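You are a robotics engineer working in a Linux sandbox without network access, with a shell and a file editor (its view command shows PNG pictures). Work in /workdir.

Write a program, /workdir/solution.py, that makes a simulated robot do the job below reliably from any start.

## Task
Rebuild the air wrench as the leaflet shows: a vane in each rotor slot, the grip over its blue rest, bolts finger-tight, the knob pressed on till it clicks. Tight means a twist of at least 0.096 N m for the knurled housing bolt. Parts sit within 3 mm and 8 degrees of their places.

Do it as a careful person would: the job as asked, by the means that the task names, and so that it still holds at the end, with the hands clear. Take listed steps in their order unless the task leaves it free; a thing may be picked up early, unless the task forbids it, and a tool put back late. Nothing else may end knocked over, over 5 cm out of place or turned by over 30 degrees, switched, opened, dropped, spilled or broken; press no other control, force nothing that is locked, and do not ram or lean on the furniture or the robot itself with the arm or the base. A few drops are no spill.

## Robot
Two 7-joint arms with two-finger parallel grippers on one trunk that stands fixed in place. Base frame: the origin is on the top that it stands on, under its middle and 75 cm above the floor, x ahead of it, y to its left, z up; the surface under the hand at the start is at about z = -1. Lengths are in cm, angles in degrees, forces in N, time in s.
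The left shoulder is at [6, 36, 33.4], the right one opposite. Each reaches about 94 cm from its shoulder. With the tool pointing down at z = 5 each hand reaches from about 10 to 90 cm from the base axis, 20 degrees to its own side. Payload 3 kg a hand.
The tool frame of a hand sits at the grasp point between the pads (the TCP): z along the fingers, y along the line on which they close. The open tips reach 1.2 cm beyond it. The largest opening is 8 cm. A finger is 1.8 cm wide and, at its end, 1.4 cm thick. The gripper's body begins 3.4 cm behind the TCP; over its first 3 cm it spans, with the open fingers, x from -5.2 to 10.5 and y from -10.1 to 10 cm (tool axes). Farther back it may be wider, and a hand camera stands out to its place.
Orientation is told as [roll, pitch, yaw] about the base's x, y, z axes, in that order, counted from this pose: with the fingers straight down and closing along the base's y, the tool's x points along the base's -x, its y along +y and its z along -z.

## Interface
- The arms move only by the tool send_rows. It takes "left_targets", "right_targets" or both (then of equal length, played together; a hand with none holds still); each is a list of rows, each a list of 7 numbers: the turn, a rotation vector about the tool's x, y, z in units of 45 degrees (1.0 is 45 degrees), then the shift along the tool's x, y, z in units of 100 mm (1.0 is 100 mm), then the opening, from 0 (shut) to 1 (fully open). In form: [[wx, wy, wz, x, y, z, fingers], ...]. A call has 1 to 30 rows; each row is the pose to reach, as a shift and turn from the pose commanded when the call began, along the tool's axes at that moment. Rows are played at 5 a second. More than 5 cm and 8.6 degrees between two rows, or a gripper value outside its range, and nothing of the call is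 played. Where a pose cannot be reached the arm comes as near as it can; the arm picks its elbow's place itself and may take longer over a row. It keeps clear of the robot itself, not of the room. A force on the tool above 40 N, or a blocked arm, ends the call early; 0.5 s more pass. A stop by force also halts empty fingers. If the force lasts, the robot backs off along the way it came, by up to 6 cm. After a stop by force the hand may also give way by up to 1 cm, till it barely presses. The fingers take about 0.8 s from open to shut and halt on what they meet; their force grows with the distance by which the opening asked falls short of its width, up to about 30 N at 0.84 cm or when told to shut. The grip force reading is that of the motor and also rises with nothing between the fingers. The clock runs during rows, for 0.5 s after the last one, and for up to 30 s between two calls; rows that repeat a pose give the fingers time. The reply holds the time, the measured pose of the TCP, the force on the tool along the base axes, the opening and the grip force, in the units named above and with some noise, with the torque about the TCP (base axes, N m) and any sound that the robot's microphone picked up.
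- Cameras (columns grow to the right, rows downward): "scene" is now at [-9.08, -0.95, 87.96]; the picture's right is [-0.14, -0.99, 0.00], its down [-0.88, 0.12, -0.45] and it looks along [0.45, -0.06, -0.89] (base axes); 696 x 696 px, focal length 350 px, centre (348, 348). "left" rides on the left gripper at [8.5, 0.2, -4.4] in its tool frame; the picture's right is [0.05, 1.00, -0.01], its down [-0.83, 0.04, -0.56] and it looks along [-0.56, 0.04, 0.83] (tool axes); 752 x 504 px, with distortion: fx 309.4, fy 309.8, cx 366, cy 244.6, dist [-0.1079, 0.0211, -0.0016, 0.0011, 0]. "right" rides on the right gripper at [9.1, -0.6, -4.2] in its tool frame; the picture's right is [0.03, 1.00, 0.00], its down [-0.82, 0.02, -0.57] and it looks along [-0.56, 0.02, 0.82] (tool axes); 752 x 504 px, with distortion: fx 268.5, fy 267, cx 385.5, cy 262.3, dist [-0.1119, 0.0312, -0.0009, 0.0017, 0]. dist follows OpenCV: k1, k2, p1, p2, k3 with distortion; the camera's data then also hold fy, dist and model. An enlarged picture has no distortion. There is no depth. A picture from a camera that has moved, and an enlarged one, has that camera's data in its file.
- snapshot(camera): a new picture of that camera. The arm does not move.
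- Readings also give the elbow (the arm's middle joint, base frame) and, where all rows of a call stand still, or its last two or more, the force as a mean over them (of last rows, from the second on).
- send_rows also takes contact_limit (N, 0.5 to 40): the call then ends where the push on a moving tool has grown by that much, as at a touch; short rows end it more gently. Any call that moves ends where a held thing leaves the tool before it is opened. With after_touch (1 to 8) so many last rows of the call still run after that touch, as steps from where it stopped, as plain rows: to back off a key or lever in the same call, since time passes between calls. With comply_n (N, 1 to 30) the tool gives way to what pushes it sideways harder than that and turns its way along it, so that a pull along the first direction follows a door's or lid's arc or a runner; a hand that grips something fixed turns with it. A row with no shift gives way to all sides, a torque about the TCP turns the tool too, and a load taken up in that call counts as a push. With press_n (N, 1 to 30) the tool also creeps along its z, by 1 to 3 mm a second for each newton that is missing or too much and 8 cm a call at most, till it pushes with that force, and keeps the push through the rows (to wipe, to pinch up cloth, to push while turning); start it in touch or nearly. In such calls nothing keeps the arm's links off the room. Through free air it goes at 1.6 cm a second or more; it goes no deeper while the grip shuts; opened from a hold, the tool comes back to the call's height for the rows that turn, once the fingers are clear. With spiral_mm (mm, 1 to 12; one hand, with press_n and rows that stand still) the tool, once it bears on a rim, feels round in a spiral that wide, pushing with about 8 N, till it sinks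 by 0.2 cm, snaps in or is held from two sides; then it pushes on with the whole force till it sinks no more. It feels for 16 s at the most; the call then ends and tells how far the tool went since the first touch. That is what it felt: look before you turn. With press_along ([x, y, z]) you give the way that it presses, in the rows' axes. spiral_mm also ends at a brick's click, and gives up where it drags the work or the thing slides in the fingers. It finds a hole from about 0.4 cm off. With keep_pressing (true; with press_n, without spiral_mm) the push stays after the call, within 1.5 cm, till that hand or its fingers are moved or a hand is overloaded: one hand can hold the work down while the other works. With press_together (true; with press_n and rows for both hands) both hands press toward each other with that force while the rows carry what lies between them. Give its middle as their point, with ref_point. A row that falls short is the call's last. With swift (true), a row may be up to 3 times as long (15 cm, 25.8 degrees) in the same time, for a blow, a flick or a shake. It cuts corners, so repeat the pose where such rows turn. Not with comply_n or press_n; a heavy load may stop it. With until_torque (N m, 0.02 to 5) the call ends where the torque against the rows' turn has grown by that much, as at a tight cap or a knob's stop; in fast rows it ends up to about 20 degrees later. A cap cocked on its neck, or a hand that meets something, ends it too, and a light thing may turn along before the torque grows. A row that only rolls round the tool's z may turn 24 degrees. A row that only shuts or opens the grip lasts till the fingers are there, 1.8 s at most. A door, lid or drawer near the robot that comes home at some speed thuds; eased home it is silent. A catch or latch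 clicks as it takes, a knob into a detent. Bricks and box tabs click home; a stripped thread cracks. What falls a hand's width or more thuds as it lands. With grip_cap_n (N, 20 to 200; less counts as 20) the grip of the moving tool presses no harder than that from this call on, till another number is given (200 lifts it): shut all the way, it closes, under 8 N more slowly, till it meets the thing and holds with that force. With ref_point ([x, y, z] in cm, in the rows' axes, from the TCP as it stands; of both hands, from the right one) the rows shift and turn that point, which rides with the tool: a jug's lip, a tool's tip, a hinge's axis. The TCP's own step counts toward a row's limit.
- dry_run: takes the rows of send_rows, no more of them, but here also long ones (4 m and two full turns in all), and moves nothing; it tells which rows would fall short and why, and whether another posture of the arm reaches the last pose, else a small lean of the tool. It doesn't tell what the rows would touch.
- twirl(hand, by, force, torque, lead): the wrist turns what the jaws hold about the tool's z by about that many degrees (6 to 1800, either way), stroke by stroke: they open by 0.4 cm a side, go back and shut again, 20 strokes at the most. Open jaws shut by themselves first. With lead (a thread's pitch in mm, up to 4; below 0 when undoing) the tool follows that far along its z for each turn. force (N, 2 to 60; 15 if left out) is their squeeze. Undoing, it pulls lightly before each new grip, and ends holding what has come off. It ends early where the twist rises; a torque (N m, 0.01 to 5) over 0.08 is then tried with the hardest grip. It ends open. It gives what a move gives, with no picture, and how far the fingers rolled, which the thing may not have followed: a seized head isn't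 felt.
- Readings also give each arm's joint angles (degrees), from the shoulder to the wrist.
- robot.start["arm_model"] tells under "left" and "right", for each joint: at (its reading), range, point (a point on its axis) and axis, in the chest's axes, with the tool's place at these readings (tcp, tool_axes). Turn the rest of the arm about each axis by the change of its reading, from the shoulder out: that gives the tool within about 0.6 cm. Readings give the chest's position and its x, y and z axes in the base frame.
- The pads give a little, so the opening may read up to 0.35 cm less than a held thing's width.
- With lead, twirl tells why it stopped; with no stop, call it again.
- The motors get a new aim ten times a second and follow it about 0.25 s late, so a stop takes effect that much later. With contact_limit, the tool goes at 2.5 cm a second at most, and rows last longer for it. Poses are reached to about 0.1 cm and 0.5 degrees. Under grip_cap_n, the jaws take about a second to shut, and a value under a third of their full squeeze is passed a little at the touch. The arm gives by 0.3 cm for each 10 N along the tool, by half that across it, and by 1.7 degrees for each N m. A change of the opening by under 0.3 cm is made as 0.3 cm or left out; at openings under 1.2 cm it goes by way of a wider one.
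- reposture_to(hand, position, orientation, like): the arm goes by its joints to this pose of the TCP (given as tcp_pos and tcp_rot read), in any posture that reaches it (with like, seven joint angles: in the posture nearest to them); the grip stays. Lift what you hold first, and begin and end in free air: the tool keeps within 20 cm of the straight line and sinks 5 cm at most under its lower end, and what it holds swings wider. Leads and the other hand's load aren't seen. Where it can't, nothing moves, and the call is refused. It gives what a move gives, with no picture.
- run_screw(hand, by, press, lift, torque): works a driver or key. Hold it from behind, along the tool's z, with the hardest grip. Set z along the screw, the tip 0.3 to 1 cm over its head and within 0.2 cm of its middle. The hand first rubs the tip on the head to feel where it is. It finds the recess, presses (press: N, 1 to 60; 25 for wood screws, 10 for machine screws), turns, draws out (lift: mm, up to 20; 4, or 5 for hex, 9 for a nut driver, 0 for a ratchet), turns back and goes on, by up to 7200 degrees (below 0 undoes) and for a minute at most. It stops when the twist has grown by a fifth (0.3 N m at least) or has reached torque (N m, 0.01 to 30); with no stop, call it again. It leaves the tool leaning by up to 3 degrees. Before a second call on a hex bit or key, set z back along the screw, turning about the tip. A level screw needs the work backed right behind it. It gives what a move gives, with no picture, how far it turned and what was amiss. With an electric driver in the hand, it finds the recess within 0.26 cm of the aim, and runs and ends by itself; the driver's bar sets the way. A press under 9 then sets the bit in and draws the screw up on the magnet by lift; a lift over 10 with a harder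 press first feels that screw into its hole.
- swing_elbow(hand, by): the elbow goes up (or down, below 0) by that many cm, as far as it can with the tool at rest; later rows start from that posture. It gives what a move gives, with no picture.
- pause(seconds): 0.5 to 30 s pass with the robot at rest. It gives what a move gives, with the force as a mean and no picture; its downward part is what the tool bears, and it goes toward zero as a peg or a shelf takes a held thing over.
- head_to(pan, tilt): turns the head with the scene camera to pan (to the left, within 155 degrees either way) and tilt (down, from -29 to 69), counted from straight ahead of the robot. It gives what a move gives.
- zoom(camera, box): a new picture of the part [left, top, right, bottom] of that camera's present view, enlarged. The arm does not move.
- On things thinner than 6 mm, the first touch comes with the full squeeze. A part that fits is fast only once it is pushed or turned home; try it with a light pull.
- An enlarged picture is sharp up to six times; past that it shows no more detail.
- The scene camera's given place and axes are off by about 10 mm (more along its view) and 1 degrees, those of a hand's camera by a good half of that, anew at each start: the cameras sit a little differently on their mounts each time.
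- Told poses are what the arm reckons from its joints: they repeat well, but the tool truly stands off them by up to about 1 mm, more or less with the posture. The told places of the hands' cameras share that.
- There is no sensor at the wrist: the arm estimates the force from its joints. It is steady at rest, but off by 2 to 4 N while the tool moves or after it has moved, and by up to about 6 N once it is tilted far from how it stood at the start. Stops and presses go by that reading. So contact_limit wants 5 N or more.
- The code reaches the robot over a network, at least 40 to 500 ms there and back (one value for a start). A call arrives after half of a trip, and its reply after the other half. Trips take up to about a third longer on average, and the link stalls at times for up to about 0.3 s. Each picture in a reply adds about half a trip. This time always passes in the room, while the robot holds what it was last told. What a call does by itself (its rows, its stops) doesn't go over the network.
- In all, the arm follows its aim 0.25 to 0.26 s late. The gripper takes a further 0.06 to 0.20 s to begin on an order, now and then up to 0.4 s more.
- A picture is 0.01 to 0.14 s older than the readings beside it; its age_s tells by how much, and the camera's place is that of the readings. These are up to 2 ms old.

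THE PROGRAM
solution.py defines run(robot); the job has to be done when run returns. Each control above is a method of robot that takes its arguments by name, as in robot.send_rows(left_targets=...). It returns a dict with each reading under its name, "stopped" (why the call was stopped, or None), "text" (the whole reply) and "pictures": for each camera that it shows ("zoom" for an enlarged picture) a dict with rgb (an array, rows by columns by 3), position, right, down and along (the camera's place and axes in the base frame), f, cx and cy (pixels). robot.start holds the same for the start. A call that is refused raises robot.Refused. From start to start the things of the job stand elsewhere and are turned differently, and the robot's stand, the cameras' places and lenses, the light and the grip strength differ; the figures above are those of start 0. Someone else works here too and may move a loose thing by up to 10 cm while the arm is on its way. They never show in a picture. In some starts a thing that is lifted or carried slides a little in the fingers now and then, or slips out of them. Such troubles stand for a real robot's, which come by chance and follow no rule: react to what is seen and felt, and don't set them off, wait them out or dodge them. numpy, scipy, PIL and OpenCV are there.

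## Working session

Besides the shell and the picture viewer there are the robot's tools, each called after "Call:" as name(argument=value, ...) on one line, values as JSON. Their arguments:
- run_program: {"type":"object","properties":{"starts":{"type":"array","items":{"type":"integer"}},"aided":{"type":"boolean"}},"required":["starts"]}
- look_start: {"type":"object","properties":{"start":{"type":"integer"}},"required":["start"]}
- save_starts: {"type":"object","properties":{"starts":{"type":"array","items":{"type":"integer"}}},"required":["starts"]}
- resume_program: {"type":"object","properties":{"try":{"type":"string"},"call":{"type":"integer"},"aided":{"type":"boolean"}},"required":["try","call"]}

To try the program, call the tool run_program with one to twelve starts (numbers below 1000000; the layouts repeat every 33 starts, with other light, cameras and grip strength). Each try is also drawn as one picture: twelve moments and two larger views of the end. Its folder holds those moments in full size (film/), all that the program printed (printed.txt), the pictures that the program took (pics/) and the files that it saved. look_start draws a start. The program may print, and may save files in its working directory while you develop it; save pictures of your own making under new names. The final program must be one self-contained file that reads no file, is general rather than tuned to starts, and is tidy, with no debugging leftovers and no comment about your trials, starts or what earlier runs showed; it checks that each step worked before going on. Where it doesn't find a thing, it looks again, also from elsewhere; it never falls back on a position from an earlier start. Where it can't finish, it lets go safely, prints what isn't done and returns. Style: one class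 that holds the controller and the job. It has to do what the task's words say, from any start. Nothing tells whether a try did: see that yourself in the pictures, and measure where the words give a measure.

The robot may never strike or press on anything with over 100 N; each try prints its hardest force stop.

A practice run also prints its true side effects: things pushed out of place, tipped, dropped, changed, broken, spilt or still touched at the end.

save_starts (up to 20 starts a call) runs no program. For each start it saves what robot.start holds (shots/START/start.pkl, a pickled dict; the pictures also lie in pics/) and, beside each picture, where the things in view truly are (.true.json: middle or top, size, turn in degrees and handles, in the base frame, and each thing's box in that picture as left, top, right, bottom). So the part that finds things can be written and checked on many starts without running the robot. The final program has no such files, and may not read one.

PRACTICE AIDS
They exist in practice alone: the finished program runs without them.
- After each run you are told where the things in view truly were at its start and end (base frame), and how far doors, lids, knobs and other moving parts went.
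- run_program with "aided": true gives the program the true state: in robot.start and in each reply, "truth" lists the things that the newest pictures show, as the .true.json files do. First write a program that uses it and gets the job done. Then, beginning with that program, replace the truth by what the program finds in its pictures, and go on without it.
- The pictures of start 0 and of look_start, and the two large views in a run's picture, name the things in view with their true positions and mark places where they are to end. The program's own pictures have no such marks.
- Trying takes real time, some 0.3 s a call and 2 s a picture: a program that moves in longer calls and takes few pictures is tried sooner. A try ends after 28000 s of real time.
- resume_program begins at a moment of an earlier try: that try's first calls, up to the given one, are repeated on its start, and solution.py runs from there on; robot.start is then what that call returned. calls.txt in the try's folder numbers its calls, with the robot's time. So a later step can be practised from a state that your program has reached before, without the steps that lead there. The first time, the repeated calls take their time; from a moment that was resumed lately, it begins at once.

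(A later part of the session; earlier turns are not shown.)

```bash
cd /workdir; cat src/c_vision.py
```

```text
# ---------------------------------------------------------------- pictures
# A view stands at told.pose @ mount.pose: where the robot says, mended by the calibration.

def make_view(rgb, f, centre, told, mount):
    pixels = rgb[::5, ::5].reshape(-1, 3) + 6.0
    grey = np.median(pixels[np.argsort(np.ptp(pixels, axis=1) / pixels.max(1))[:len(pixels) * 2 // 3]], 0)
    return Record(rgb=rgb, tone=20 * np.sqrt(rgb.astype(np.float32) + 8), f=f, centre=np.array(centre),
                  told=Record(pose=told), mount=mount, grey=grey)


def camera_pose(picture):
    T = pose(*picture['position'])
    T[:3, :3] = Rotation.from_matrix(np.array([picture[k] for k in ('right', 'down', 'along')]).T).as_matrix()
    return T


def eye_of(view):
    return view.told.pose @ view.mount.pose


def project(view, points):
    q = apply(inv(eye_of(view)), points)
    return view.f * q[..., :2] / np.maximum(q[..., 2:], 0.1) + view.centre


def on_plane(view, pixels, z):
    C = eye_of(view)
    rays = np.c_[(pixels - view.centre) / view.f, np.ones(len(pixels))] @ C[:3, :3].T
    return C[:3, 3] + rays * (z - C[2, 3]) / rays[:, 2:]


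def sample(image, pixels, how=cv2.INTER_LINEAR):
    return cv2.remap(image, pixels.astype(np.float32), None, how)


def stitch(tiles, f=1500):
    spans = np.array([(np.array([[0, 0], t.rgb.shape[1::-1]]) - t.centre) / t.f for t in tiles]) * f
    centre = -spans.min((0, 1))
    size = tuple(int(n) - 2 for n in spans.max((0, 1)) + centre)
    total = weight = 0
    for t in tiles:
        warp = np.c_[np.eye(2) * f / t.f, centre - t.centre * f / t.f]
        fade = np.outer(*(np.bartlett(n + 2)[1:-1] for n in t.rgb.shape[:2])).astype(np.float32)
        total = total + cv2.warpAffine(t.rgb * fade[..., None], warp, size)
        weight = weight + cv2.warpAffine(fade, warp, size)
    rgb = (total / (weight[..., None] + 1e-12)).round().astype(np.uint8)
    return make_view(rgb, f, centre, tiles[0].told.pose, tiles[0].mount)


def is_colour(rgb, grey, name):
    """Which pixels have the named colour, judged against the grey of the bench."""
    hue, saturation, value = cv2.split(cv2.cvtColor(((rgb + 6.0) / grey).astype(np.float32), cv2.COLOR_RGB2HSV))
    if name == 'dark':
        return (value < 0.72) & (saturation < 0.4)
    if name == 'steel':
        return saturation < 0.3
    usual, spread = dict(red=(7, 23), yellow=(43, 21), wood=(38, 30), teal=(186, 22), blue=(214, 22))[name]
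    return (abs(wrap(hue - usual)) < spread) & (saturation > (0.17 if name == 'wood' else 0.27))


def colour_share(views, kind, T):
    shares = [is_colour(sample(view.rgb, project(view, apply(T, points))[None]), view.grey, name).mean()
              for view in views for name, points in kind.colours.items()]
    return float(np.mean(shares or 1))


def edge_profiles(view, P, directions, reach, by_colour):
    """Looks across each model edge and rates the picture's edges that lie within reach of it."""
    C = eye_of(view)
    uv = project(view, P)
    inside = ((uv > 4) & (uv < np.array(view.rgb.shape[1::-1]) - 5)).all(1)
    if inside.sum() < 3:
        return None
    P, uv = P[inside], uv[inside]
    scale = view.f / ((P - C[:3, 3]) @ C[:3, 2])
    along = (project(view, P + 0.01 * directions[inside]) - uv) / 0.01
    length = np.minimum(norm(along, axis=1) / scale, 1)
    along = unit(along)
    across = along[:, ::-1] * (-1, 1)
    span = max(reach * scale.mean(), 2.0)
    step = max(0.25, span / 60)
    offsets = np.arange(-span - 7, span + 7, step)
    pixels = uv[:, None] + across[:, None] * offsets[:, None]
    strips = np.array([sample(view.tone, pixels + k * along[:, None], cv2.INTER_CUBIC) for k in range(-2, 3)])
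    if by_colour:
        grey = unit(np.sqrt(view.grey))
        strips = 0.7 * (strips - (strips @ grey)[..., None] * grey)
    sharp, soft = (norm(gaussian_filter1d(strips.mean(0), blur / step, axis=1, order=1, mode='nearest'), axis=2) / step
                   for blur in (0.9, 3))
    slope = 1.6 * np.maximum(sharp - soft, 0)
    askew = norm(gaussian_filter1d(strips[3:].sum(0) - strips[:2].sum(0), 0.9 / step, axis=1), axis=2) / 6
    rating = slope ** 2 / (slope ** 2 + 12 * askew ** 2 + 9)
    rating[:, 1:-1] *= (sharp[:, 1:-1] > sharp[:, :-2]) & (sharp[:, 1:-1] >= sharp[:, 2:])
    rating[:, abs(offsets) > span + 3] = 0
    best = np.argsort(-rating, axis=1)[:, :8]
    pull = np.c_[across, -(across * (uv - view.centre)).sum(1) / view.f] * scale[:, None] @ C[:3, :3].T
    return Record(points=P, pull=pull, offsets=offsets[best], rating=np.take_along_axis(rating, best, 1),
                  length=length, span=np.full(len(P), span))


def loose(owner, shift, turn, about=None):
    """Lets fit() move a pose by about this much, along and about the axes of a given frame."""
    spread = np.r_[np.broadcast_to(shift, 3), np.broadcast_to(turn, 3)] + 1e-5
    return Record(owner=owner, spread=spread, frame=np.eye(4) if about is None else inv(owner.pose) @ about)


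def fit(views, parts, freedoms, reach, hiders=()):
    """Moves the freed poses until the parts' edges lie on the pictures' edges.

    Leaves with each part its support: the share of its edges that is borne out, in all and by each picture.
    """
    stiffness = np.concatenate([f.spread for f in freedoms]) ** -2.0
    moved = np.zeros(len(stiffness))
    edges = {}
    for span in [*np.geomspace(reach, 0.03, max(2, int(np.log2(reach / 0.03)) + 1)), 0.03]:
        strips, rows, owners = [], [], []
        for part in parts:
            part.support, part.supports = 0.0, np.zeros(len(views))
        for number, view in enumerate(views):
            C = eye_of(view)
            for index, part in enumerate(parts):
                if (id(view), index) not in edges or any(f.owner is part for f in freedoms):
                    others = [h for h in hiders if h is not part]
                    edges[id(view), index] = seen_edges(part.kind.shape, part.pose, C[:3, 3], others)
                P, directions = edges[id(view), index]
                bare = P[:, 2] > part.buried
                strip = edge_profiles(view, P[bare], directions[bare], max(span, part.kind.roughness),
                                      by_colour=part.kind is VANE and span > 0.11)
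                if strip is None:
                    continue
                J = np.zeros((len(strip.points), len(stiffness)))
                for k, f in enumerate(freedoms):
                    if any(f.owner is o for o in (part, view.told, view.mount)):
                        W = (C if f.owner is view.mount else f.owner.pose) @ f.frame
                        lever = np.radians(np.cross(strip.points - W[:3, 3], strip.pull))
                        sign = 1 if f.owner is part else -1
                        J[:, 6 * k:6 * k + 6] = sign * np.c_[strip.pull @ W[:3, :3], lever @ W[:3, :3]]
                strips.append(strip)
                rows.append(J)
                owners.append(np.full(len(J), index * len(views) + number))
        if not strips:
            return
        J, owners = np.vstack(rows), np.concatenate(owners)
        offsets, rating, length, spans = (np.concatenate([getattr(s, k) for s in strips])
                                          for k in ('offsets', 'rating', 'length', 'span'))
        step = np.zeros(len(stiffness))
        for narrowing in np.geomspace(0.7, 0.17, 20):
            width = np.maximum(spans * narrowing, 0.8)
            gaps = offsets - (J @ step)[:, None]
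            odds = rating * np.exp(-0.5 * (gaps / width[:, None]) ** 2)
            total = odds.sum(1)
            weight = length * total / (total + 0.3) / (1 + width ** 2)
            gaps = (odds * gaps).sum(1) / (total + 1e-9)
            step += np.linalg.solve(J.T @ (J * weight[:, None]) + np.diag(stiffness),
                                    J.T @ (weight * gaps) - stiffness * (moved + step))
        moved += step
        for f, s in zip(freedoms, step.reshape(-1, 6)):
            f.owner.pose = f.owner.pose @ f.frame @ twist(s[:3], s[3:]) @ inv(f.frame)
        borne, shown = (np.bincount(owners, w, len(parts) * len(views)).reshape(len(parts), -1)
                        for w in (length * odds.max(1), length))
        for part, some, all_ in zip(parts, borne, shown):
            part.support, part.supports = some.sum() / (all_.sum() + 3), some / (all_ + 3)


def best_fit(views, part, starts, freedom, hiders):
    """Fits a part from several starts, and from more of them the less the pictures bear it out."""
    best = 0.0, part.pose
    for count, part.pose in enumerate(starts):
        fit(views, [part], [freedom], 0.4, hiders)
        best = max(best, (part.support + 0.05 * (count == 0), part.pose), key=lambda b: b[0])
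        if count >= 4 and best[0] > 0.5 - 0.003 * count:
            break
    part.pose = best[1]
    fit(views, [part], [freedom], 0.1, hiders)
    if part.kind in KEYED and lean_of(part.pose) < 45:
        best = part.support, part.pose
        find_turn(views, part)
        fit(views, [part], [freedom], 0.1, hiders)
        part.support, part.pose = max(best, (part.support - 0.005, part.pose), key=lambda b: b[0])


def find_turn(views, part):
    """Turns a round part about its axis to where its holes or slots show."""
    P, directions = seen_edges(part.kind.shape, np.eye(4), np.array([0, 0, 60.0]))
    telling = abs((unit(P * (1, 1, 0)) * directions).sum(1)) > 0.3
    telling &= P[:, 2] > P[telling, 2].max() - 0.05
    turns = np.array([part.pose @ pose(yaw=a) for a in np.arange(-part.kind.period / 2, part.kind.period / 2, 0.5)])
    P, Q = apply(turns, P[telling]), apply(turns, P[telling] + 0.01 * directions[telling])
    score = 0
    for view in views:
        uv = project(view, P)
        across = unit(project(view, Q) - uv)[..., ::-1] * (-1, 1)
        across *= max(1.0, 0.04 * view.f / norm(eye_of(view)[:3, 3] - part.pose[:3, 3]))
        tone = cv2.GaussianBlur(view.tone, (0, 0), 1)
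        contrast = norm(sample(tone, uv + across) - sample(tone, uv - across), axis=2)
        score = score + (contrast / (contrast + 15)).mean(1)
    part.pose = turns[np.argmax(score)]


def edge_rays(view, mask, z, cell):
    """The rays to the edges within a mask, and the planes through the eye in which those edges lie."""
    C = eye_of(view)
    zoom = min(1.0, 1.3 * (C[2, 3] - z) / view.f / cell)
    tone = cv2.GaussianBlur(cv2.resize(view.tone, None, fx=zoom, fy=zoom, interpolation=cv2.INTER_AREA), (0, 0), 0.7)
    gx, gy = (cv2.Scharr(tone, cv2.CV_32F, *order).astype(np.int16) for order in ((1, 0), (0, 1)))
    mask = cv2.resize(mask.astype(np.uint8), tone.shape[1::-1], interpolation=cv2.INTER_NEAREST)
    v, u = np.nonzero(cv2.Canny(gx, gy, 90, 170, L2gradient=True) * mask)
    channel = np.hypot(gx[v, u], gy[v, u]).argmax(1)
    across = unit(np.c_[gx[v, u, channel], gy[v, u, channel]].astype(float))
    xy = ((np.c_[u, v] + 0.5) / zoom - 0.5 - view.centre) / view.f
    planes = (unit(np.c_[across, -(across * xy).sum(1)]) @ C[:3, :3].T).astype(np.float32)
    rays = np.c_[xy, np.ones(len(xy))] @ C[:3, :3].T
    return Record(eye=C[:3, 3], planes=planes, slopes=rays[:, :2] / np.minimum(rays[:, 2:], -0.2))


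def vote(views, masks, kind, poses, cell, buried):
    """Lets the edges within the masks vote for where on the bench each of the poses may stand."""
    z = poses[0][2, 3]
    sights = [edge_rays(view, mask, z, cell) for view, mask in zip(views, masks)]
    ground = np.vstack([s.eye[:2] + s.slopes * (z - s.eye[2]) for s in sights])
    if len(ground) < 10:
        return []
    corner = ground.min(0) - 15
    size = ((ground.max(0) + 15 - corner) / cell).astype(int)
    found = []
    for T in poses:
        T, tally = pose(*-T[:2, 3]) @ T, 0
        for s in sights:
            eye = s.eye - (*np.median(ground, 0), 0)
            P, directions = seen_edges(kind.shape, T, eye, every=1 + len(kind.shape.edges) // 300)
            P, directions = P[P[:, 2] > buried], directions[P[:, 2] > buried]
            slant = norm(np.cross(directions, unit(eye - P)), axis=1)
            i, j = np.nonzero(abs(s.planes @ (directions / slant[:, None]).T.astype(np.float32)) < 0.16)
            cells = ((s.eye[:2] + s.slopes[i] * (P[j, 2:] - s.eye[2]) - P[j, :2] - corner) / cell).astype(int)
            on_grid = ((cells >= 0) & (cells < size)).all(1)
            tally = tally + np.bincount(np.ravel_multi_index(cells[on_grid].T, size), slant[j[on_grid]] / slant.sum(), size.prod())
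        tally = cv2.GaussianBlur(tally.reshape(size).astype(np.float32), (5, 5), 0.8)
        for _ in range(min(3 + 250 // len(poses), 60)):
            _, score, _, (b, a) = cv2.minMaxLoc(tally)
            found.append((score, pose(*(corner + cell * np.array([a + 0.5, b + 0.5]))) @ T))
            cv2.circle(tally, (b, a), int(0.8 / cell), 0, -1)
    return sorted(found, key=lambda f: -f[0])


def make_part(kind, T):
    return Record(kind=kind, pose=T, buried=-np.inf, support=0.0, score=0.0)


def middle(part):
    return apply(part.pose, (0, 0, part.kind.height / 2))


def skin(part):
    return apply(part.pose, part.kind.shape.skin)


def surroundings(part):
    """Points around what shows of a part."""
    points = apply(part.pose, part.kind.shape.edges[:, :3])
    return (thinned(points[points[:, 2] > part.buried], 0.5)[:, None] + ring(1.2, 0)).reshape(-1, 3)


def settle_on_bench(views, part, reach, play=0.05):
    """Fits a part that rests on the bench, or in a holder on it."""
    lean = 6 if part.kind is HOUSING else 3 if part.kind in THIN or lean_of(part.pose) > 45 else 0.5
    frame = pose(*middle(part))
    spread = (1, 1, 0.2 if part.kind is HOUSING else play), (lean, lean, 10)
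    fit(views, [part], [loose(part, *spread, frame)], reach)
    if part.kind in KEYED:
        if lean_of(part.pose) < 45:
            find_turn(views, part)
        else:
            fit(views, [part], [loose(part, 0.05, (0.5, 0.5, 20))], 0.4)
        fit(views, [part], [loose(part, *spread, frame)], 0.15)


def all_turns(kind, rests, bench):
    poses = []
    for rest in rests:
        if lean_of(rest) > 45:
            yaws = range(0, 360, 4 if kind in THIN else 6)
        elif kind in (FRONT, REAR, CYLINDER):
            yaws = range(0, 360, 45 if kind is CYLINDER else 360)
        else:
            yaws = range(0, kind.period or 1, 12 if kind in (VANE, ROTOR) else 6)
        poses += [pose(z=bench, yaw=a) @ rest for a in yaws]
    return poses


def search(views, masks, kind, poses, cell, tries, buried=-np.inf, play=0.05):
    """The likeliest places of a kind of part within the masks, the best first."""
    seeds, found = [], []
    for _, T in vote(views, masks, kind, poses, cell, buried):
        if any(norm(T[:3, 3] - S[:3, 3]) < 0.6 and norm(T[:3, 2] - S[:3, 2]) < 0.3
               and (kind not in (NOSE, HOUSING, VANE) or norm(T[:3, 0] - S[:3, 0]) < 0.5) for S in seeds):
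            continue
        if colour_share(views, kind, T) > 0.3:
            seeds.append(T)
        if len(seeds) == tries:
            break
    for T in seeds:
        part = make_part(kind, T)
        part.buried = buried
        settle_on_bench(views, part, max(2 * cell, 0.25), play)
        part.score = part.supports.prod() ** (1 / len(views)) * colour_share(views, kind, part.pose)
        found.append(part)
    distinct = []
    for part in sorted(found, key=lambda p: -p.score):
        if all(norm(middle(part) - middle(other)) > 1.5 for other in distinct):
            distinct.append(part)
    return distinct


def patch(view, points):
    """The part of a picture that the hull of the points covers."""
    mask = np.zeros(view.rgb.shape[:2], np.uint8)
    cv2.fillConvexPoly(mask, cv2.convexHull(np.clip(project(view, points), -9e3, 9e3).astype(np.int32)), 1)
    return mask > 0


def outline(view, points, margin=0.25):
    """The part of a picture that a close swarm of points covers."""
    mask = np.zeros(view.rgb.shape[:2], np.uint8)
    u, v = np.clip(project(view, points), 0, np.array(mask.shape[::-1]) - 1).T
    mask[v.astype(int), u.astype(int)] = 1
    return grow(mask, margin * view.f / norm(eye_of(view)[:3, 3] - points.mean(0))) > 0


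def grow(image, radius):
    size = 2 * int(round(radius)) + 1
    return cv2.dilate(image, cv2.getStructuringElement(cv2.MORPH_ELLIPSE, (size, size)))


def find_parts(views, masks, wanted, bench, holder_yaw=None):
    """Finds the wanted kinds, the plainest first, so that their edges cannot mislead later on."""
    found = []
    per_cm = views[0].f / (eye_of(views[0])[2, 3] - bench)
    reds = [grow(is_colour(view.rgb, view.grey, 'red').astype(np.uint8), 0.4 * per_cm) > 0 for view in views]
    for kind in (HOUSING, COVER, CYLINDER, FRONT, REAR, BEARING, KNOB, ROTOR, VANE, BOLT, PIN):
        count = sum(k is kind for k in wanted)
        for rests in (kind.rests[:1], kind.rests[1:]):
            if not count or not rests or (holder_yaw is not None and lean_of(rests[0]) > 45):
                continue
            zones = [mask & red for mask, red in zip(masks, reds)] if kind in (VANE, KNOB, BEARING) else masks
            buried = bench + HOLDER_HEIGHT if kind in THIN and lean_of(rests[0]) < 45 else -np.inf
            poses, tries = all_turns(kind, rests, bench), 8 + 3 * count
            if kind is VANE and holder_yaw is not None:
                poses = [T for T in poses if abs(wrap(yaw_of(T) - holder_yaw, 180)) > 75]
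            for part in search(views, zones, kind, poses, max(0.08, 2 / per_cm), tries, buried)[:count]:
                if part.score > (0.24 if len(views) > 1 else 0.29):
                    found.append(part)
                    masks = [mask & ~outline(view, skin(part)) for view, mask in zip(views, masks)]
                    count -= 1
    return found


def odd_spots(view, mask, bench):
    """Places on the bench where the mask holds the most sharp edges."""
    detail = norm(cv2.GaussianBlur(view.tone, (0, 0), 1) - cv2.GaussianBlur(view.tone, (0, 0), 3), axis=2)
    busy, pixels = cv2.GaussianBlur(np.clip(detail - 8, 0, 10) * mask, (0, 0), 20), []
    for _ in range(6):
        pixels.append(cv2.minMaxLoc(busy)[3])
        cv2.circle(busy, pixels[-1], 100, 0, -1)
    return on_plane(view, np.array(pixels), bench)


def find_leaflet(view, bench):
    """The corners of the standing leaflet, from the long bright edge on which it stands."""
    x, y = np.meshgrid(np.arange(-16, 14, 0.2), np.arange(-55, 55, 0.25), indexing='ij')
    light = cv2.GaussianBlur(view.tone.mean(2), (0, 0), 1.5)
    best = 0, None
    for yaw in np.arange(-30, 30, 0.4):
        T = pose(54, 0, bench, yaw)
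        flat = sample(light, project(view, apply(T, np.stack([x, y, 0 * x], -1))))
        rise = np.minimum(flat[3:-1], flat[4:]) - flat[:-4]
        rise = np.where(rise > 14, np.minimum(rise, 60), -250)
        total = np.cumsum(rise, 1)
        run = total - np.minimum.accumulate(total, 1)
        row, end = np.unravel_index(run.argmax(), run.shape)
        start = total[row, :end + 1].argmin()
        if 30 < y[0, end] - y[0, start] < 55 and run[row, end] > best[0]:
            best = run[row, end], apply(T, [(x[row, 0] + back, side, up) for back, up in ((-0.5, 0), (10.3, 30), (22, 0))
                                            for side in (y[0, start] - 1, y[0, end] + 1)])
    return best[1]


def find_wood(view, mask, bench):
    """Points that cover the wooden holders: as high over each spot as their outline allows."""
    wood = cv2.morphologyEx((is_colour(cv2.blur(view.rgb, (3, 3)), view.grey, 'wood') & mask).astype(np.uint8),
                            cv2.MORPH_OPEN, np.ones((3, 3)))
    wood = cv2.morphologyEx(wood, cv2.MORPH_CLOSE, np.ones((21, 21)))
    wood = cv2.morphologyEx(wood, cv2.MORPH_OPEN, np.ones((17, 17)))
    grid = np.stack(np.meshgrid(np.arange(0, 70, 0.15), np.arange(-60, 60, 0.15), bench), -1)[:, :, 0]
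    levels = np.linspace(0.7, HOLDER_HEIGHT, 5)
    filled = np.cumprod([sample(wood, project(view, grid + (0, 0, z))) for z in levels], 0).sum(0).astype(int)
    return grid[filled > 0] + np.outer(levels[np.minimum(filled[filled > 0], 4)], (0, 0, 1))
```

```bash
cd /workdir; cat src/d_robot.py
```

```text
# ---------------------------------------------------------------- the robot at work

ORDER = [BEARING, PIN, FRONT, ROTOR, CYLINDER, *[VANE] * 6, REAR, BEARING, HOUSING, COVER, *[BOLT] * 3, KNOB]
TOUCH = 7
GIVE, OUTWARD_GIVE = 0.04, 0.011
BOLT_LEAD, BOLT_TWIST = 0.8, 0.16


class Mechanic:
    def __init__(self, robot):
        self.robot = robot
        self.reading = robot.start
        self.head = Record(name='scene', lens=robot.start['pictures']['scene'], mount=Record(pose=np.eye(4)))
        self.hands = []
        for name, side in (('right', -1), ('left', 1)):
            hand = Record(name=name, side=side, shoulder=np.array([6, 36 * side, 33.4]), gap=8.0, load=None, post=None,
                          lens=robot.start['pictures'][name], mount=Record(pose=np.eye(4)))
            hand.aim = self.measured(hand)
            hand.bracket = inv(hand.aim) @ camera_pose(hand.lens)
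            self.hands.append(hand)
        self.bench = -0.5
        self.leaflet = self.nose = self.wood = None
        self.spare, self.placed, self.lost, self.tight = [], [], [], []
        self.holders, self.tried_ways, self.tried_posts = [], [], []

    # ------------------------------------------------------------ moving

    def other(self, hand):
        return self.hands[hand is self.hands[0]]

    def measured(self, hand):
        roll, pitch, yaw = self.reading[hand.name + '_tcp_rot']
        return pose(*self.reading[hand.name + '_tcp_pos'], yaw, pitch, roll)

    def rows(self, hand, poses):
        steps = inv(hand.aim) @ np.array(poses)
        turns = turn_of(steps)
        for before, turn in zip(turns, turns[1:]):
            if norm(turn - before) > 180:
                turn -= 360 * unit(turn)
        rows = np.c_[turns * TOOL_AXES / 45, steps[:, :3, 3] * TOOL_AXES / 10, [hand.gap / 8] * len(steps)]
        return {hand.name + '_targets': rows.tolist()}

    def send(self, hand, poses, **options):
        self.reading = self.robot.send_rows(**self.rows(hand, poses), **options)
        hand.aim = self.measured(hand) if self.reading['stopped'] else poses[-1]
        hand.post = None

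    def move(self, hand, *goals, pace=4.0, gap=None, **options):
        """Goes through the goals in straight lines, `pace` cm a row. Tells whether it went unstopped."""
        hand.gap = hand.gap if gap is None else min(gap, 8.0)
        poses, at = [], hand.aim
        for goal in goals:
            step = inv(at) @ goal
            count = int(max(norm(step[:3, 3]) / pace, norm(turn_of(step)) / min(8, 4 * pace))) + 1
            poses += [between(at, goal, (k + 1) / count) for k in range(count)]
            at = goal
        poses.append(at)
        for chunk in np.array_split(poses, len(poses) // 21 + 1):
            self.send(hand, chunk, **options)
            now = self.measured(hand)
            lag = inv(hand.aim) @ now
            if self.reading['stopped'] or norm(lag[:3, 3]) > 0.8 or norm(turn_of(lag)) > 3:
                hand.aim = now
                return False
        hand.aim = between(hand.aim, now, 0.5 if norm(lag[:3, 3]) < 0.2 else 1)
        return True

    def steady(self, hand, goal, tip):
        """Brings the hand to the goal so that a point that it carries is exactly in place.

        The arm leaves out very small steps, so it is sent a little away and back.
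        """
        self.move(hand, goal, pace=1)
        for allowed in np.linspace(0.025, 0.06, 8):
            if miss(self.measured(hand), goal, tip) < allowed:
                break
            self.move(hand, pose(0.2, 0.2, 0.3) @ goal @ pose(yaw=0.8, pitch=0.8, roll=0.8), goal)

    def push(self, hand, goal, force, step=0.2, wiggles=()):
        """Feels its way down to the goal with that force at most, and tells how far above it that ends.

        The arm is springy, so its lag tells the force. Under load it also gives outward, which the aim makes up for.
        Where it is held up, it goes round in small circles of the given radii.
        """
        start, inward, wiggles = hand.aim, unit(hand.shoulder[:2] - goal[:2, 3]), list(wiggles)
        depth, sunk, gone = start[2, 3] - goal[2, 3], 0.0, 0.0
        while gone < depth - 0.06:
            if sunk - gone < force * GIVE:
                load = max(sunk - gone - 0.04, 0) / GIVE
                sunk += np.clip(min(depth - gone, (force - load) * GIVE + 0.1), 0.1, step)
                aim = pose(*inward * load * OUTWARD_GIVE) @ between(start, goal, min(gone + step, depth) / depth)
                aim[2, 3] = start[2, 3] - sunk
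                self.send(hand, [aim, aim])
            elif wiggles and gone < depth - 0.18:
                radius, centre = wiggles.pop(0), pose(*aim[:3, 3])
                circling = [centre @ pose(*polar(radius, 90 * k), yaw=1.5 * (-1) ** k) @ inv(centre) @ aim for k in range(9)]
                self.send(hand, [*np.repeat(circling, 2, 0), aim, aim])
            else:
                break
            gone = start[2, 3] - self.measured(hand)[2, 3]
            if self.reading['stopped']:
                return depth - gone
        if sunk - gone > 0.12:
            self.send(hand, [between(start, goal, gone / depth)] * 2)
        return depth - gone

    def relief(self, without=(), coming=()):
        """The heights of all that stands on the bench, widened by each of the margins."""
        heights = np.full(MAP_SIZE, self.bench + (11 if self.wood is None else 0), np.float32)
        x, y = np.indices(MAP_SIZE) * MAP_CELL + MAP_CORNER[:, None, None]
        heights[(x > 73) | (np.hypot(np.maximum(x - 6, 0), abs(y) - 36) < 8) | ((x < 6) & (abs(y) < 5.5))] = WALL
        heights[(x < 16) & (abs(abs(y) - 36) < 10) & (heights < 0.2)] = 0.2
        if self.leaflet is not None:
            foot, other_foot = self.leaflet[:2]
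            along = unit(other_foot - foot)
            side = (x - foot[0]) * along[0] + (y - foot[1]) * along[1]
            back = (x - foot[0]) * along[1] - (y - foot[1]) * along[0]
            under = (side > 0) & (side < norm(other_foot - foot)) & (back > 0)
            heights[under] = np.maximum(heights[under], self.bench + np.minimum(2.8 * back[under], 30))
        if self.wood is not None:
            stamp(heights, self.wood)
        for part in [self.nose, *self.spare, *self.placed, *coming]:
            if part is not None and all(part is not gone for gone in without):
                stamp(heights, skin(part))
        heights = cv2.morphologyEx(heights, cv2.MORPH_CLOSE, np.ones((3, 3)))
        return [grow(heights, margin / MAP_CELL) for margin in MARGINS]

    def routes(self, hand, start, goal, relief, load=None):
        """Lists of waypoints that go up, over or round all that is in the way, and down; the best first."""
        ends = []
        for H in (start, goal):
            x, y = H[:2, 3] - hand.shoulder[:2]
            easy_yaw = wrist_state(hand, H)[1]
            ends.append([np.hypot(x, y), np.degrees(np.arctan2(y, x)), easy_yaw + wrap(yaw_of(H) - easy_yaw),
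                         *turn_of(H @ pose(yaw=-yaw_of(H)))])
        bulk = [finger_points(hand.gap), finger_points(2), PALM_POINTS]
        if load:
            bulk.append(apply(load.pose, load.part.kind.shape.skin))
        bulk, share = thinned(np.vstack(bulk), 1.1), np.linspace(0, 1, 41)
        things = np.where(relief[-1] < WALL, relief[-1], self.bench)
        radius, bearing = np.linspace(*ends, len(share)).T[:2]
        round_base = hand.shoulder[:2] + np.transpose(polar(radius, bearing))
        stride = 4 if norm(goal[:2, 3] - start[:2, 3]) + abs(ends[1][2] - ends[0][2]) / 5 > 40 else 8
        routes = []
        for turning in (share, 2 * share, 2 * share - 1, 3 * share - 1):
            arc = np.array([twist((0, 0, 0), lean) @ pose(yaw=yaw) for _, _, yaw, *lean
                            in ends[0] + np.outer(np.clip(turning, 0, 1), np.subtract(ends[1], ends[0]))])
            for bulge in ((0, 0), (10, 0), (20, 0), (-10, 0), (0, -8 * hand.side), (0, 8 * hand.side)):
                arc[:, :2, 3], arc[:, 2, 3] = round_base + np.outer(np.sin(np.pi * share), bulge), 0
                walled = shortfall(relief[-1], arc, bulk) > WALL / 2
                needed = shortfall(things, arc, bulk) + (1.2 if load else 2.5)
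                needed[[0, -1]] = np.maximum(needed[[0, -1]], (start[2, 3], goal[2, 3]))
                needed = maximum_filter1d(needed, 2 * stride - 1)
                arc[:, 2, 3] = np.minimum(np.maximum.accumulate(needed), np.maximum.accumulate(needed[::-1])[::-1])
                cost = (norm(np.diff(arc[:, :3, 3], axis=0), axis=1).sum() / 10 + arc[:, 2, 3].mean() / 5 + 3 * walled.sum()
                        + np.minimum(strain(hand, arc), 60).mean() + abs(turning - share).max() / 3)
                routes.append((cost, [*arc[::stride].copy(), goal]))
        return [waypoints for _, waypoints in sorted(routes, key=lambda route: route[0])]

    def in_reach(self, hand, poses):
        return 'every row is in reach' in self.robot.dry_run(**self.rows(hand, poses))['text']

    def travel(self, hand, goal, gap=None):
        """Takes a hand to a goal, if there is a way that the arm can follow. Tells whether it got there."""
        load = hand.load
        for waypoints in self.routes(hand, hand.aim, goal, self.relief([load and load.part]), load)[:3]:
            if self.in_reach(hand, waypoints):
                return self.move(hand, waypoints[0], *waypoints[:-1], *waypoints[-2:], gap=gap, pace=3.5 if load else 4.5)
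        return False

    def park(self, hand, unwind=False):
        """Takes a hand out of the way of the other one and of the scene camera. To unwind is to take an easy posture there."""
        goal = pose(50, 52 * hand.side, 40)
        if not (hand.post == 'parked' or self.travel(hand, goal, gap=None if hand.load else 8)) or unwind:
            self.move(hand, raised(hand.aim, max(0, 30 - hand.aim[2, 3])))
            self.reading = self.robot.reposture_to(hand=hand.name, position=goal[:3, 3].tolist(), orientation=[0, 0, 0],
                                                   like=[20 * hand.side, -10, 0, 120, 0, 65, -20 * hand.side])
            hand.aim = self.measured(hand)
        hand.post = 'parked'

    # ------------------------------------------------------------ looking

    def enlarged(self, camera, corners, longest_f=np.inf):
        picture = self.robot.zoom(camera=camera.name, box=[int(c) for c in corners])['pictures']['zoom']
        scale = min(1.0, longest_f / picture['f'])
        rgb = cv2.resize(picture['rgb'], None, fx=scale, fy=scale, interpolation=cv2.INTER_AREA)
        centre = scale * picture['cx'] - 0.5, scale * picture['cy'] - 0.5
        return make_view(rgb, scale * picture['f'], centre, camera_pose(picture), camera.mount)

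    def photo(self, hand, points):
        """An enlarged picture from a hand's camera that takes in the points."""
        lens = hand.lens
        q = apply(inv(self.measured(hand) @ hand.bracket @ hand.mount.pose), points)
        rays = np.clip(q[:, :2] / np.maximum(q[:, 2:], 0.5), -1.2, 1.2)
        r2 = (rays ** 2).sum(1, keepdims=True)
        k1, k2 = lens.get('dist', (0, 0))[:2]
        uv = lens['f'] * rays * (1 + k1 * r2 + k2 * r2 ** 2) + (lens['cx'], lens['cy'])
        full = np.array(lens['rgb'].shape[1::-1])
        uv = np.clip(uv, 0, full)
        size = full * np.clip(1.1 * (np.ptp(uv, axis=0) / full).max(), 1 / 6, 0.8)
        corner = np.clip((uv.min(0) + uv.max(0) - size) / 2, 0, full - size)
        return self.enlarged(hand, [*corner, *corner + size], 55 * q[:, 2].mean())

    def overview(self):
        """A sharp picture of the whole bench from the scene camera."""
        for hand in self.hands:
            self.park(hand)
        lens = self.head.lens
        f, centre, size = lens['f'], np.array([lens['cx'], lens['cy']] * 2), len(lens['rgb'])
        return stitch([self.enlarged(self.head, np.clip(centre + f * np.array([u - 0.22, v - 0.22, u + 0.22, v + 0.22]), 0, size))
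                       for v in (-0.13, 0.19) for u in (-0.57, -0.19, 0.19, 0.57)])

    def viewpoint(self, hand, point, yaw, slope, distance, tilt=None):
        """The pose from which a hand's camera looks down at a point, along that yaw and slope."""
        H = pose(yaw=yaw, pitch=slope - 56 if tilt is None else tilt)
        H[:3, 3] = point - distance * pose(yaw=yaw, pitch=slope)[:3, 0] - H[:3, :3] @ hand.bracket[:3, 3]
        return H

    def go_to_first(self, hand, poses):
        """Takes an empty hand to the first of the poses that is free and in reach."""
        relief = self.relief()
        return any(np.isfinite(strain(hand, H)) and hand_shortfalls(relief, H, 8)[-1] < 0 and self.travel(hand, H, gap=8)
                   for H in poses)

    def watch(self, hand):
        """Posts a hand beside the wrench, to show from the side what the other one does."""
        if hand.post != 'watching':
            centre = apply(self.nose.pose, (0, 0, 5))
            posts = [self.viewpoint(hand, centre, -yaw * hand.side, 19, distance, tilt=-24)
                     for yaw in (110, 100, 120, 90, 130, 80) for distance in (42, 50, 58)]
            if not self.go_to_first(hand, posts):
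                self.park(hand, unwind=True)
                self.go_to_first(hand, posts)
            hand.post = 'watching'

    def calibrate(self, hand):
        """Finds how a camera truly sits on its hand, by looking at the nose from several sides."""
        nose, views, sightings = self.nose, [], []
        easy_yaw = wrist_state(hand, nose.pose)[1]
        rim = np.vstack([ring(4.5, 0), ring(4.5, -1)])
        for yaw, slope, distance in ((0, 56, 30), (-100, 56, 19), (-55, 82, 22), (0, 36, 22), (55, 82, 27), (105, 56, 19),
                                     (70, 40, 26), (-30, 70, 19), (-70, 42, 26)):
            if len(views) == 6:
                break
            if not self.go_to_first(hand, [self.viewpoint(hand, nose.pose[:3, 3], easy_yaw + yaw + turn, slope, distance)
                                           for turn in (0, 20, -20)]):
                continue
            around = apply(nose.pose, rim * (1.25 if views else 2.2))
            view = self.photo(hand, around)
            turns = [nose.pose @ pose(yaw=a) for a in (-3, 0, 3)]
            found = search([view], [patch(view, around)], NOSE, turns, 0.15, 2, play=1.5)
            if found:
                fit([view], found[:1], [loose(found[0], 1, 2)], 0.3)
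            if found and found[0].support > 0.35:
                views.append(view)
                sightings.append(found[0].pose)
                nose.pose = pose(*np.mean(sightings, 0)[:3, 3], yaw_of(sightings[0]))
        if len(views) < 4:
            raise RuntimeError('the nose could not be seen well enough')
        pixels = [project(view, apply(T, rim)) for view, T in zip(views, sightings)]
        rough = nose.pose

        def misses(x):
            hand.mount.pose, nose.pose = twist(x[:3], x[3:6]), rough @ pose(*x[6:])
            return np.concatenate([project(view, apply(nose.pose, rim)) - uv for view, uv in zip(views, pixels)]).ravel()
        misses(least_squares(misses, np.zeros(10), loss='soft_l1', f_scale=2).x)
        fit(views, [nose], [loose(hand.mount, 0.5, 1), loose(nose, 0.5, (0, 0, 1)),
                            *(loose(view.told, 0.02, 0.02) for view in views)], 0.15)
        self.bench = nose.pose[2, 3] - NOSE_HEIGHT

    def open_bench(self, view):
        """The part of a picture in which loose parts may lie."""
        z = [self.bench]
        mask = patch(view, lattice((0, 71), (-59, 59), (self.bench, self.bench + 7)))
        for x, ys in ((16.3, (25.7, 47)), (16.3, (-47, -25.7)), (5, (-5.5, 5.5)), (9.8, (-3.3, 3.3))):
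            mask &= ~patch(view, lattice((-5, x), ys, z))
        if self.leaflet is not None:
            mask &= ~patch(view, self.leaflet)
        for part in [self.nose, *self.placed, *self.spare] if self.nose else []:
            mask &= ~outline(view, skin(part))
        return mask

    def get_to_know_the_bench(self):
        self.reading = self.robot.head_to(pan=0, tilt=64)
        for hand in self.hands:
            self.move(hand, raised(hand.aim, max(0, 36 - hand.aim[2, 3])))
        view = self.overview()
        self.leaflet = find_leaflet(view, self.bench)
        found = search([view], [self.open_bench(view)], NOSE, all_turns(NOSE, NOSE.rests, self.bench), 0.15, 9)
        if not found or found[0].score < 0.25:
            raise RuntimeError('the nose was not found')
        self.nose = found[0]
        in_picture = self.nose.pose
        for hand in self.hands:
            self.calibrate(hand)
            self.park(hand)
        eye = view.told.pose
        self.head.mount.pose = inv(eye) @ pose(*self.nose.pose[:3, 3], yaw_of(self.nose.pose) - yaw_of(in_picture)) \
            @ pose(*-in_picture[:3, 3]) @ eye
        fit([view], [self.nose, make_part(BASE_PLATES, np.eye(4))], [loose(self.head.mount, 1.5, 1.5)], 1.5)
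        self.leaflet = find_leaflet(view, self.bench)
        self.take_stock(view)
        self.find_holders(view)

    def missing(self):
        wanted = ORDER[len(self.placed):]
        for part in self.spare:
            wanted.remove(part.kind)
        return wanted

    def take_stock(self, view):
        """Finds from above the bigger parts that are still to go in."""
        known = [part for part in self.spare if part.kind not in THIN]
        self.spare = [part for part in self.spare if part.kind in THIN]
        mask = self.open_bench(view)
        for part in self.lost:
            if part.score < 0.38:
                mask &= ~outline(view, skin(part))
        self.spare += find_parts([view], [mask], [k for k in self.missing() if k not in THIN], self.bench)
        for part in known:
            if part.kind in self.missing() and all(norm(middle(part) - middle(other)) > 2.5 for other in self.spare):
                self.spare.append(part)

    def find_holders(self, view):
        """Finds the wooden holders beside the wrench, and from near by the thin parts that stand in them."""
        self.wood = find_wood(view, self.open_bench(view), self.bench)
        tops = self.wood[self.wood[:, 2] > self.bench + 2.5][::10]
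        x, y, _ = apply(inv(self.nose.pose), tops).T
        for holder, kinds, room in (((x < 6) & (y < -6), [VANE], lattice((-3.5, 3.5), (-1.5, 1.5), (2.5, 5.5))),
                                    ((x > 12) & (y < -6), [BOLT, PIN], lattice((-2, 7), (-3, 3), (3, 10.5)))):
            if holder.any():
                frame = pose(*np.median(tops[holder], 0)[:2], self.bench, yaw_of(self.nose.pose))
                self.holders.append(([apply(frame, room + (along, 0, 0)) for along in (-7, 0, 7)], kinds, yaw_of(frame)))
                self.scan(*self.holders[-1])

    def scan(self, rooms, kinds, holder_yaw=None):
        """Looks for missing parts from two new sides with the hands' cameras. Each room is a set of corner points."""
        spot = np.mean(rooms, (0, 1))
        posts = [(hand, self.viewpoint(hand, spot, yaw, slope, 25))
                 for hand in self.hands for yaw in range(10, 360, 20) for slope in (56, 42)]
        posts.sort(key=lambda post: strain(*post) + self.trespass(*post) + 2 * sum(alike(post[1], H) for H in self.tried_posts))
        views, yaws = [], []
        for hand, H in posts:
            if len(views) < 2 and all(50 < abs(wrap(yaw_of(H) - yaw)) < 130 for yaw in yaws) and np.isfinite(strain(hand, H)):
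                self.park(self.other(hand))
                if self.go_to_first(hand, [H]):
                    views.append(stitch([self.photo(hand, room) for room in rooms], 1200 if len(rooms) > 1 else 800))
                    yaws.append(yaw_of(H))
                    self.tried_posts.append(H)
        masks = [cv2.erode((view.rgb.max(2) > 0).astype(np.uint8), np.ones((9, 9))) > 0 for view in views]
        for view, mask in zip(views, masks):
            for part in [self.nose, *self.placed, *self.spare]:
                mask &= ~outline(view, skin(part))
        if views:
            self.spare += find_parts(views, masks, [k for k in self.missing() if k in kinds], self.bench, holder_yaw)

    def look_for(self, kind):
        """Searches for a missing part: from above, in its holder, where it was, where things look odd, then all over."""
        view = self.overview()
        self.take_stock(view)
        last = [middle(part) * (1, 1, 0) + (0, 0, self.bench) for part in [self.nose, *self.lost] if part.kind in (NOSE, kind)][-1]
        odd = odd_spots(view, self.open_bench(view) & ~outline(view, self.wood, 1.2), self.bench)
        grid = sorted(lattice(np.arange(8, 66, 11), np.arange(-55, 56, 11), self.bench), key=lambda spot: norm(spot - last))
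        room = lattice((-7, 7), (-7, 7), (0, 3))
        for place in [h for h in self.holders if kind in h[1]] + [([spot + room], [kind]) for spot in (odd[0], last, *odd[1:], *grid)]:
            if kind in self.missing():
                self.scan(*place)
        if kind in self.missing():
            raise RuntimeError(f'a {kind.name} cannot be found')

    def trespass(self, hand, H):
        """Grows as a hand goes past the wrench into the other arm's room."""
        return np.maximum((self.nose.pose[1, 3] - H[..., 1, 3]) * hand.side, 0) / 20
```

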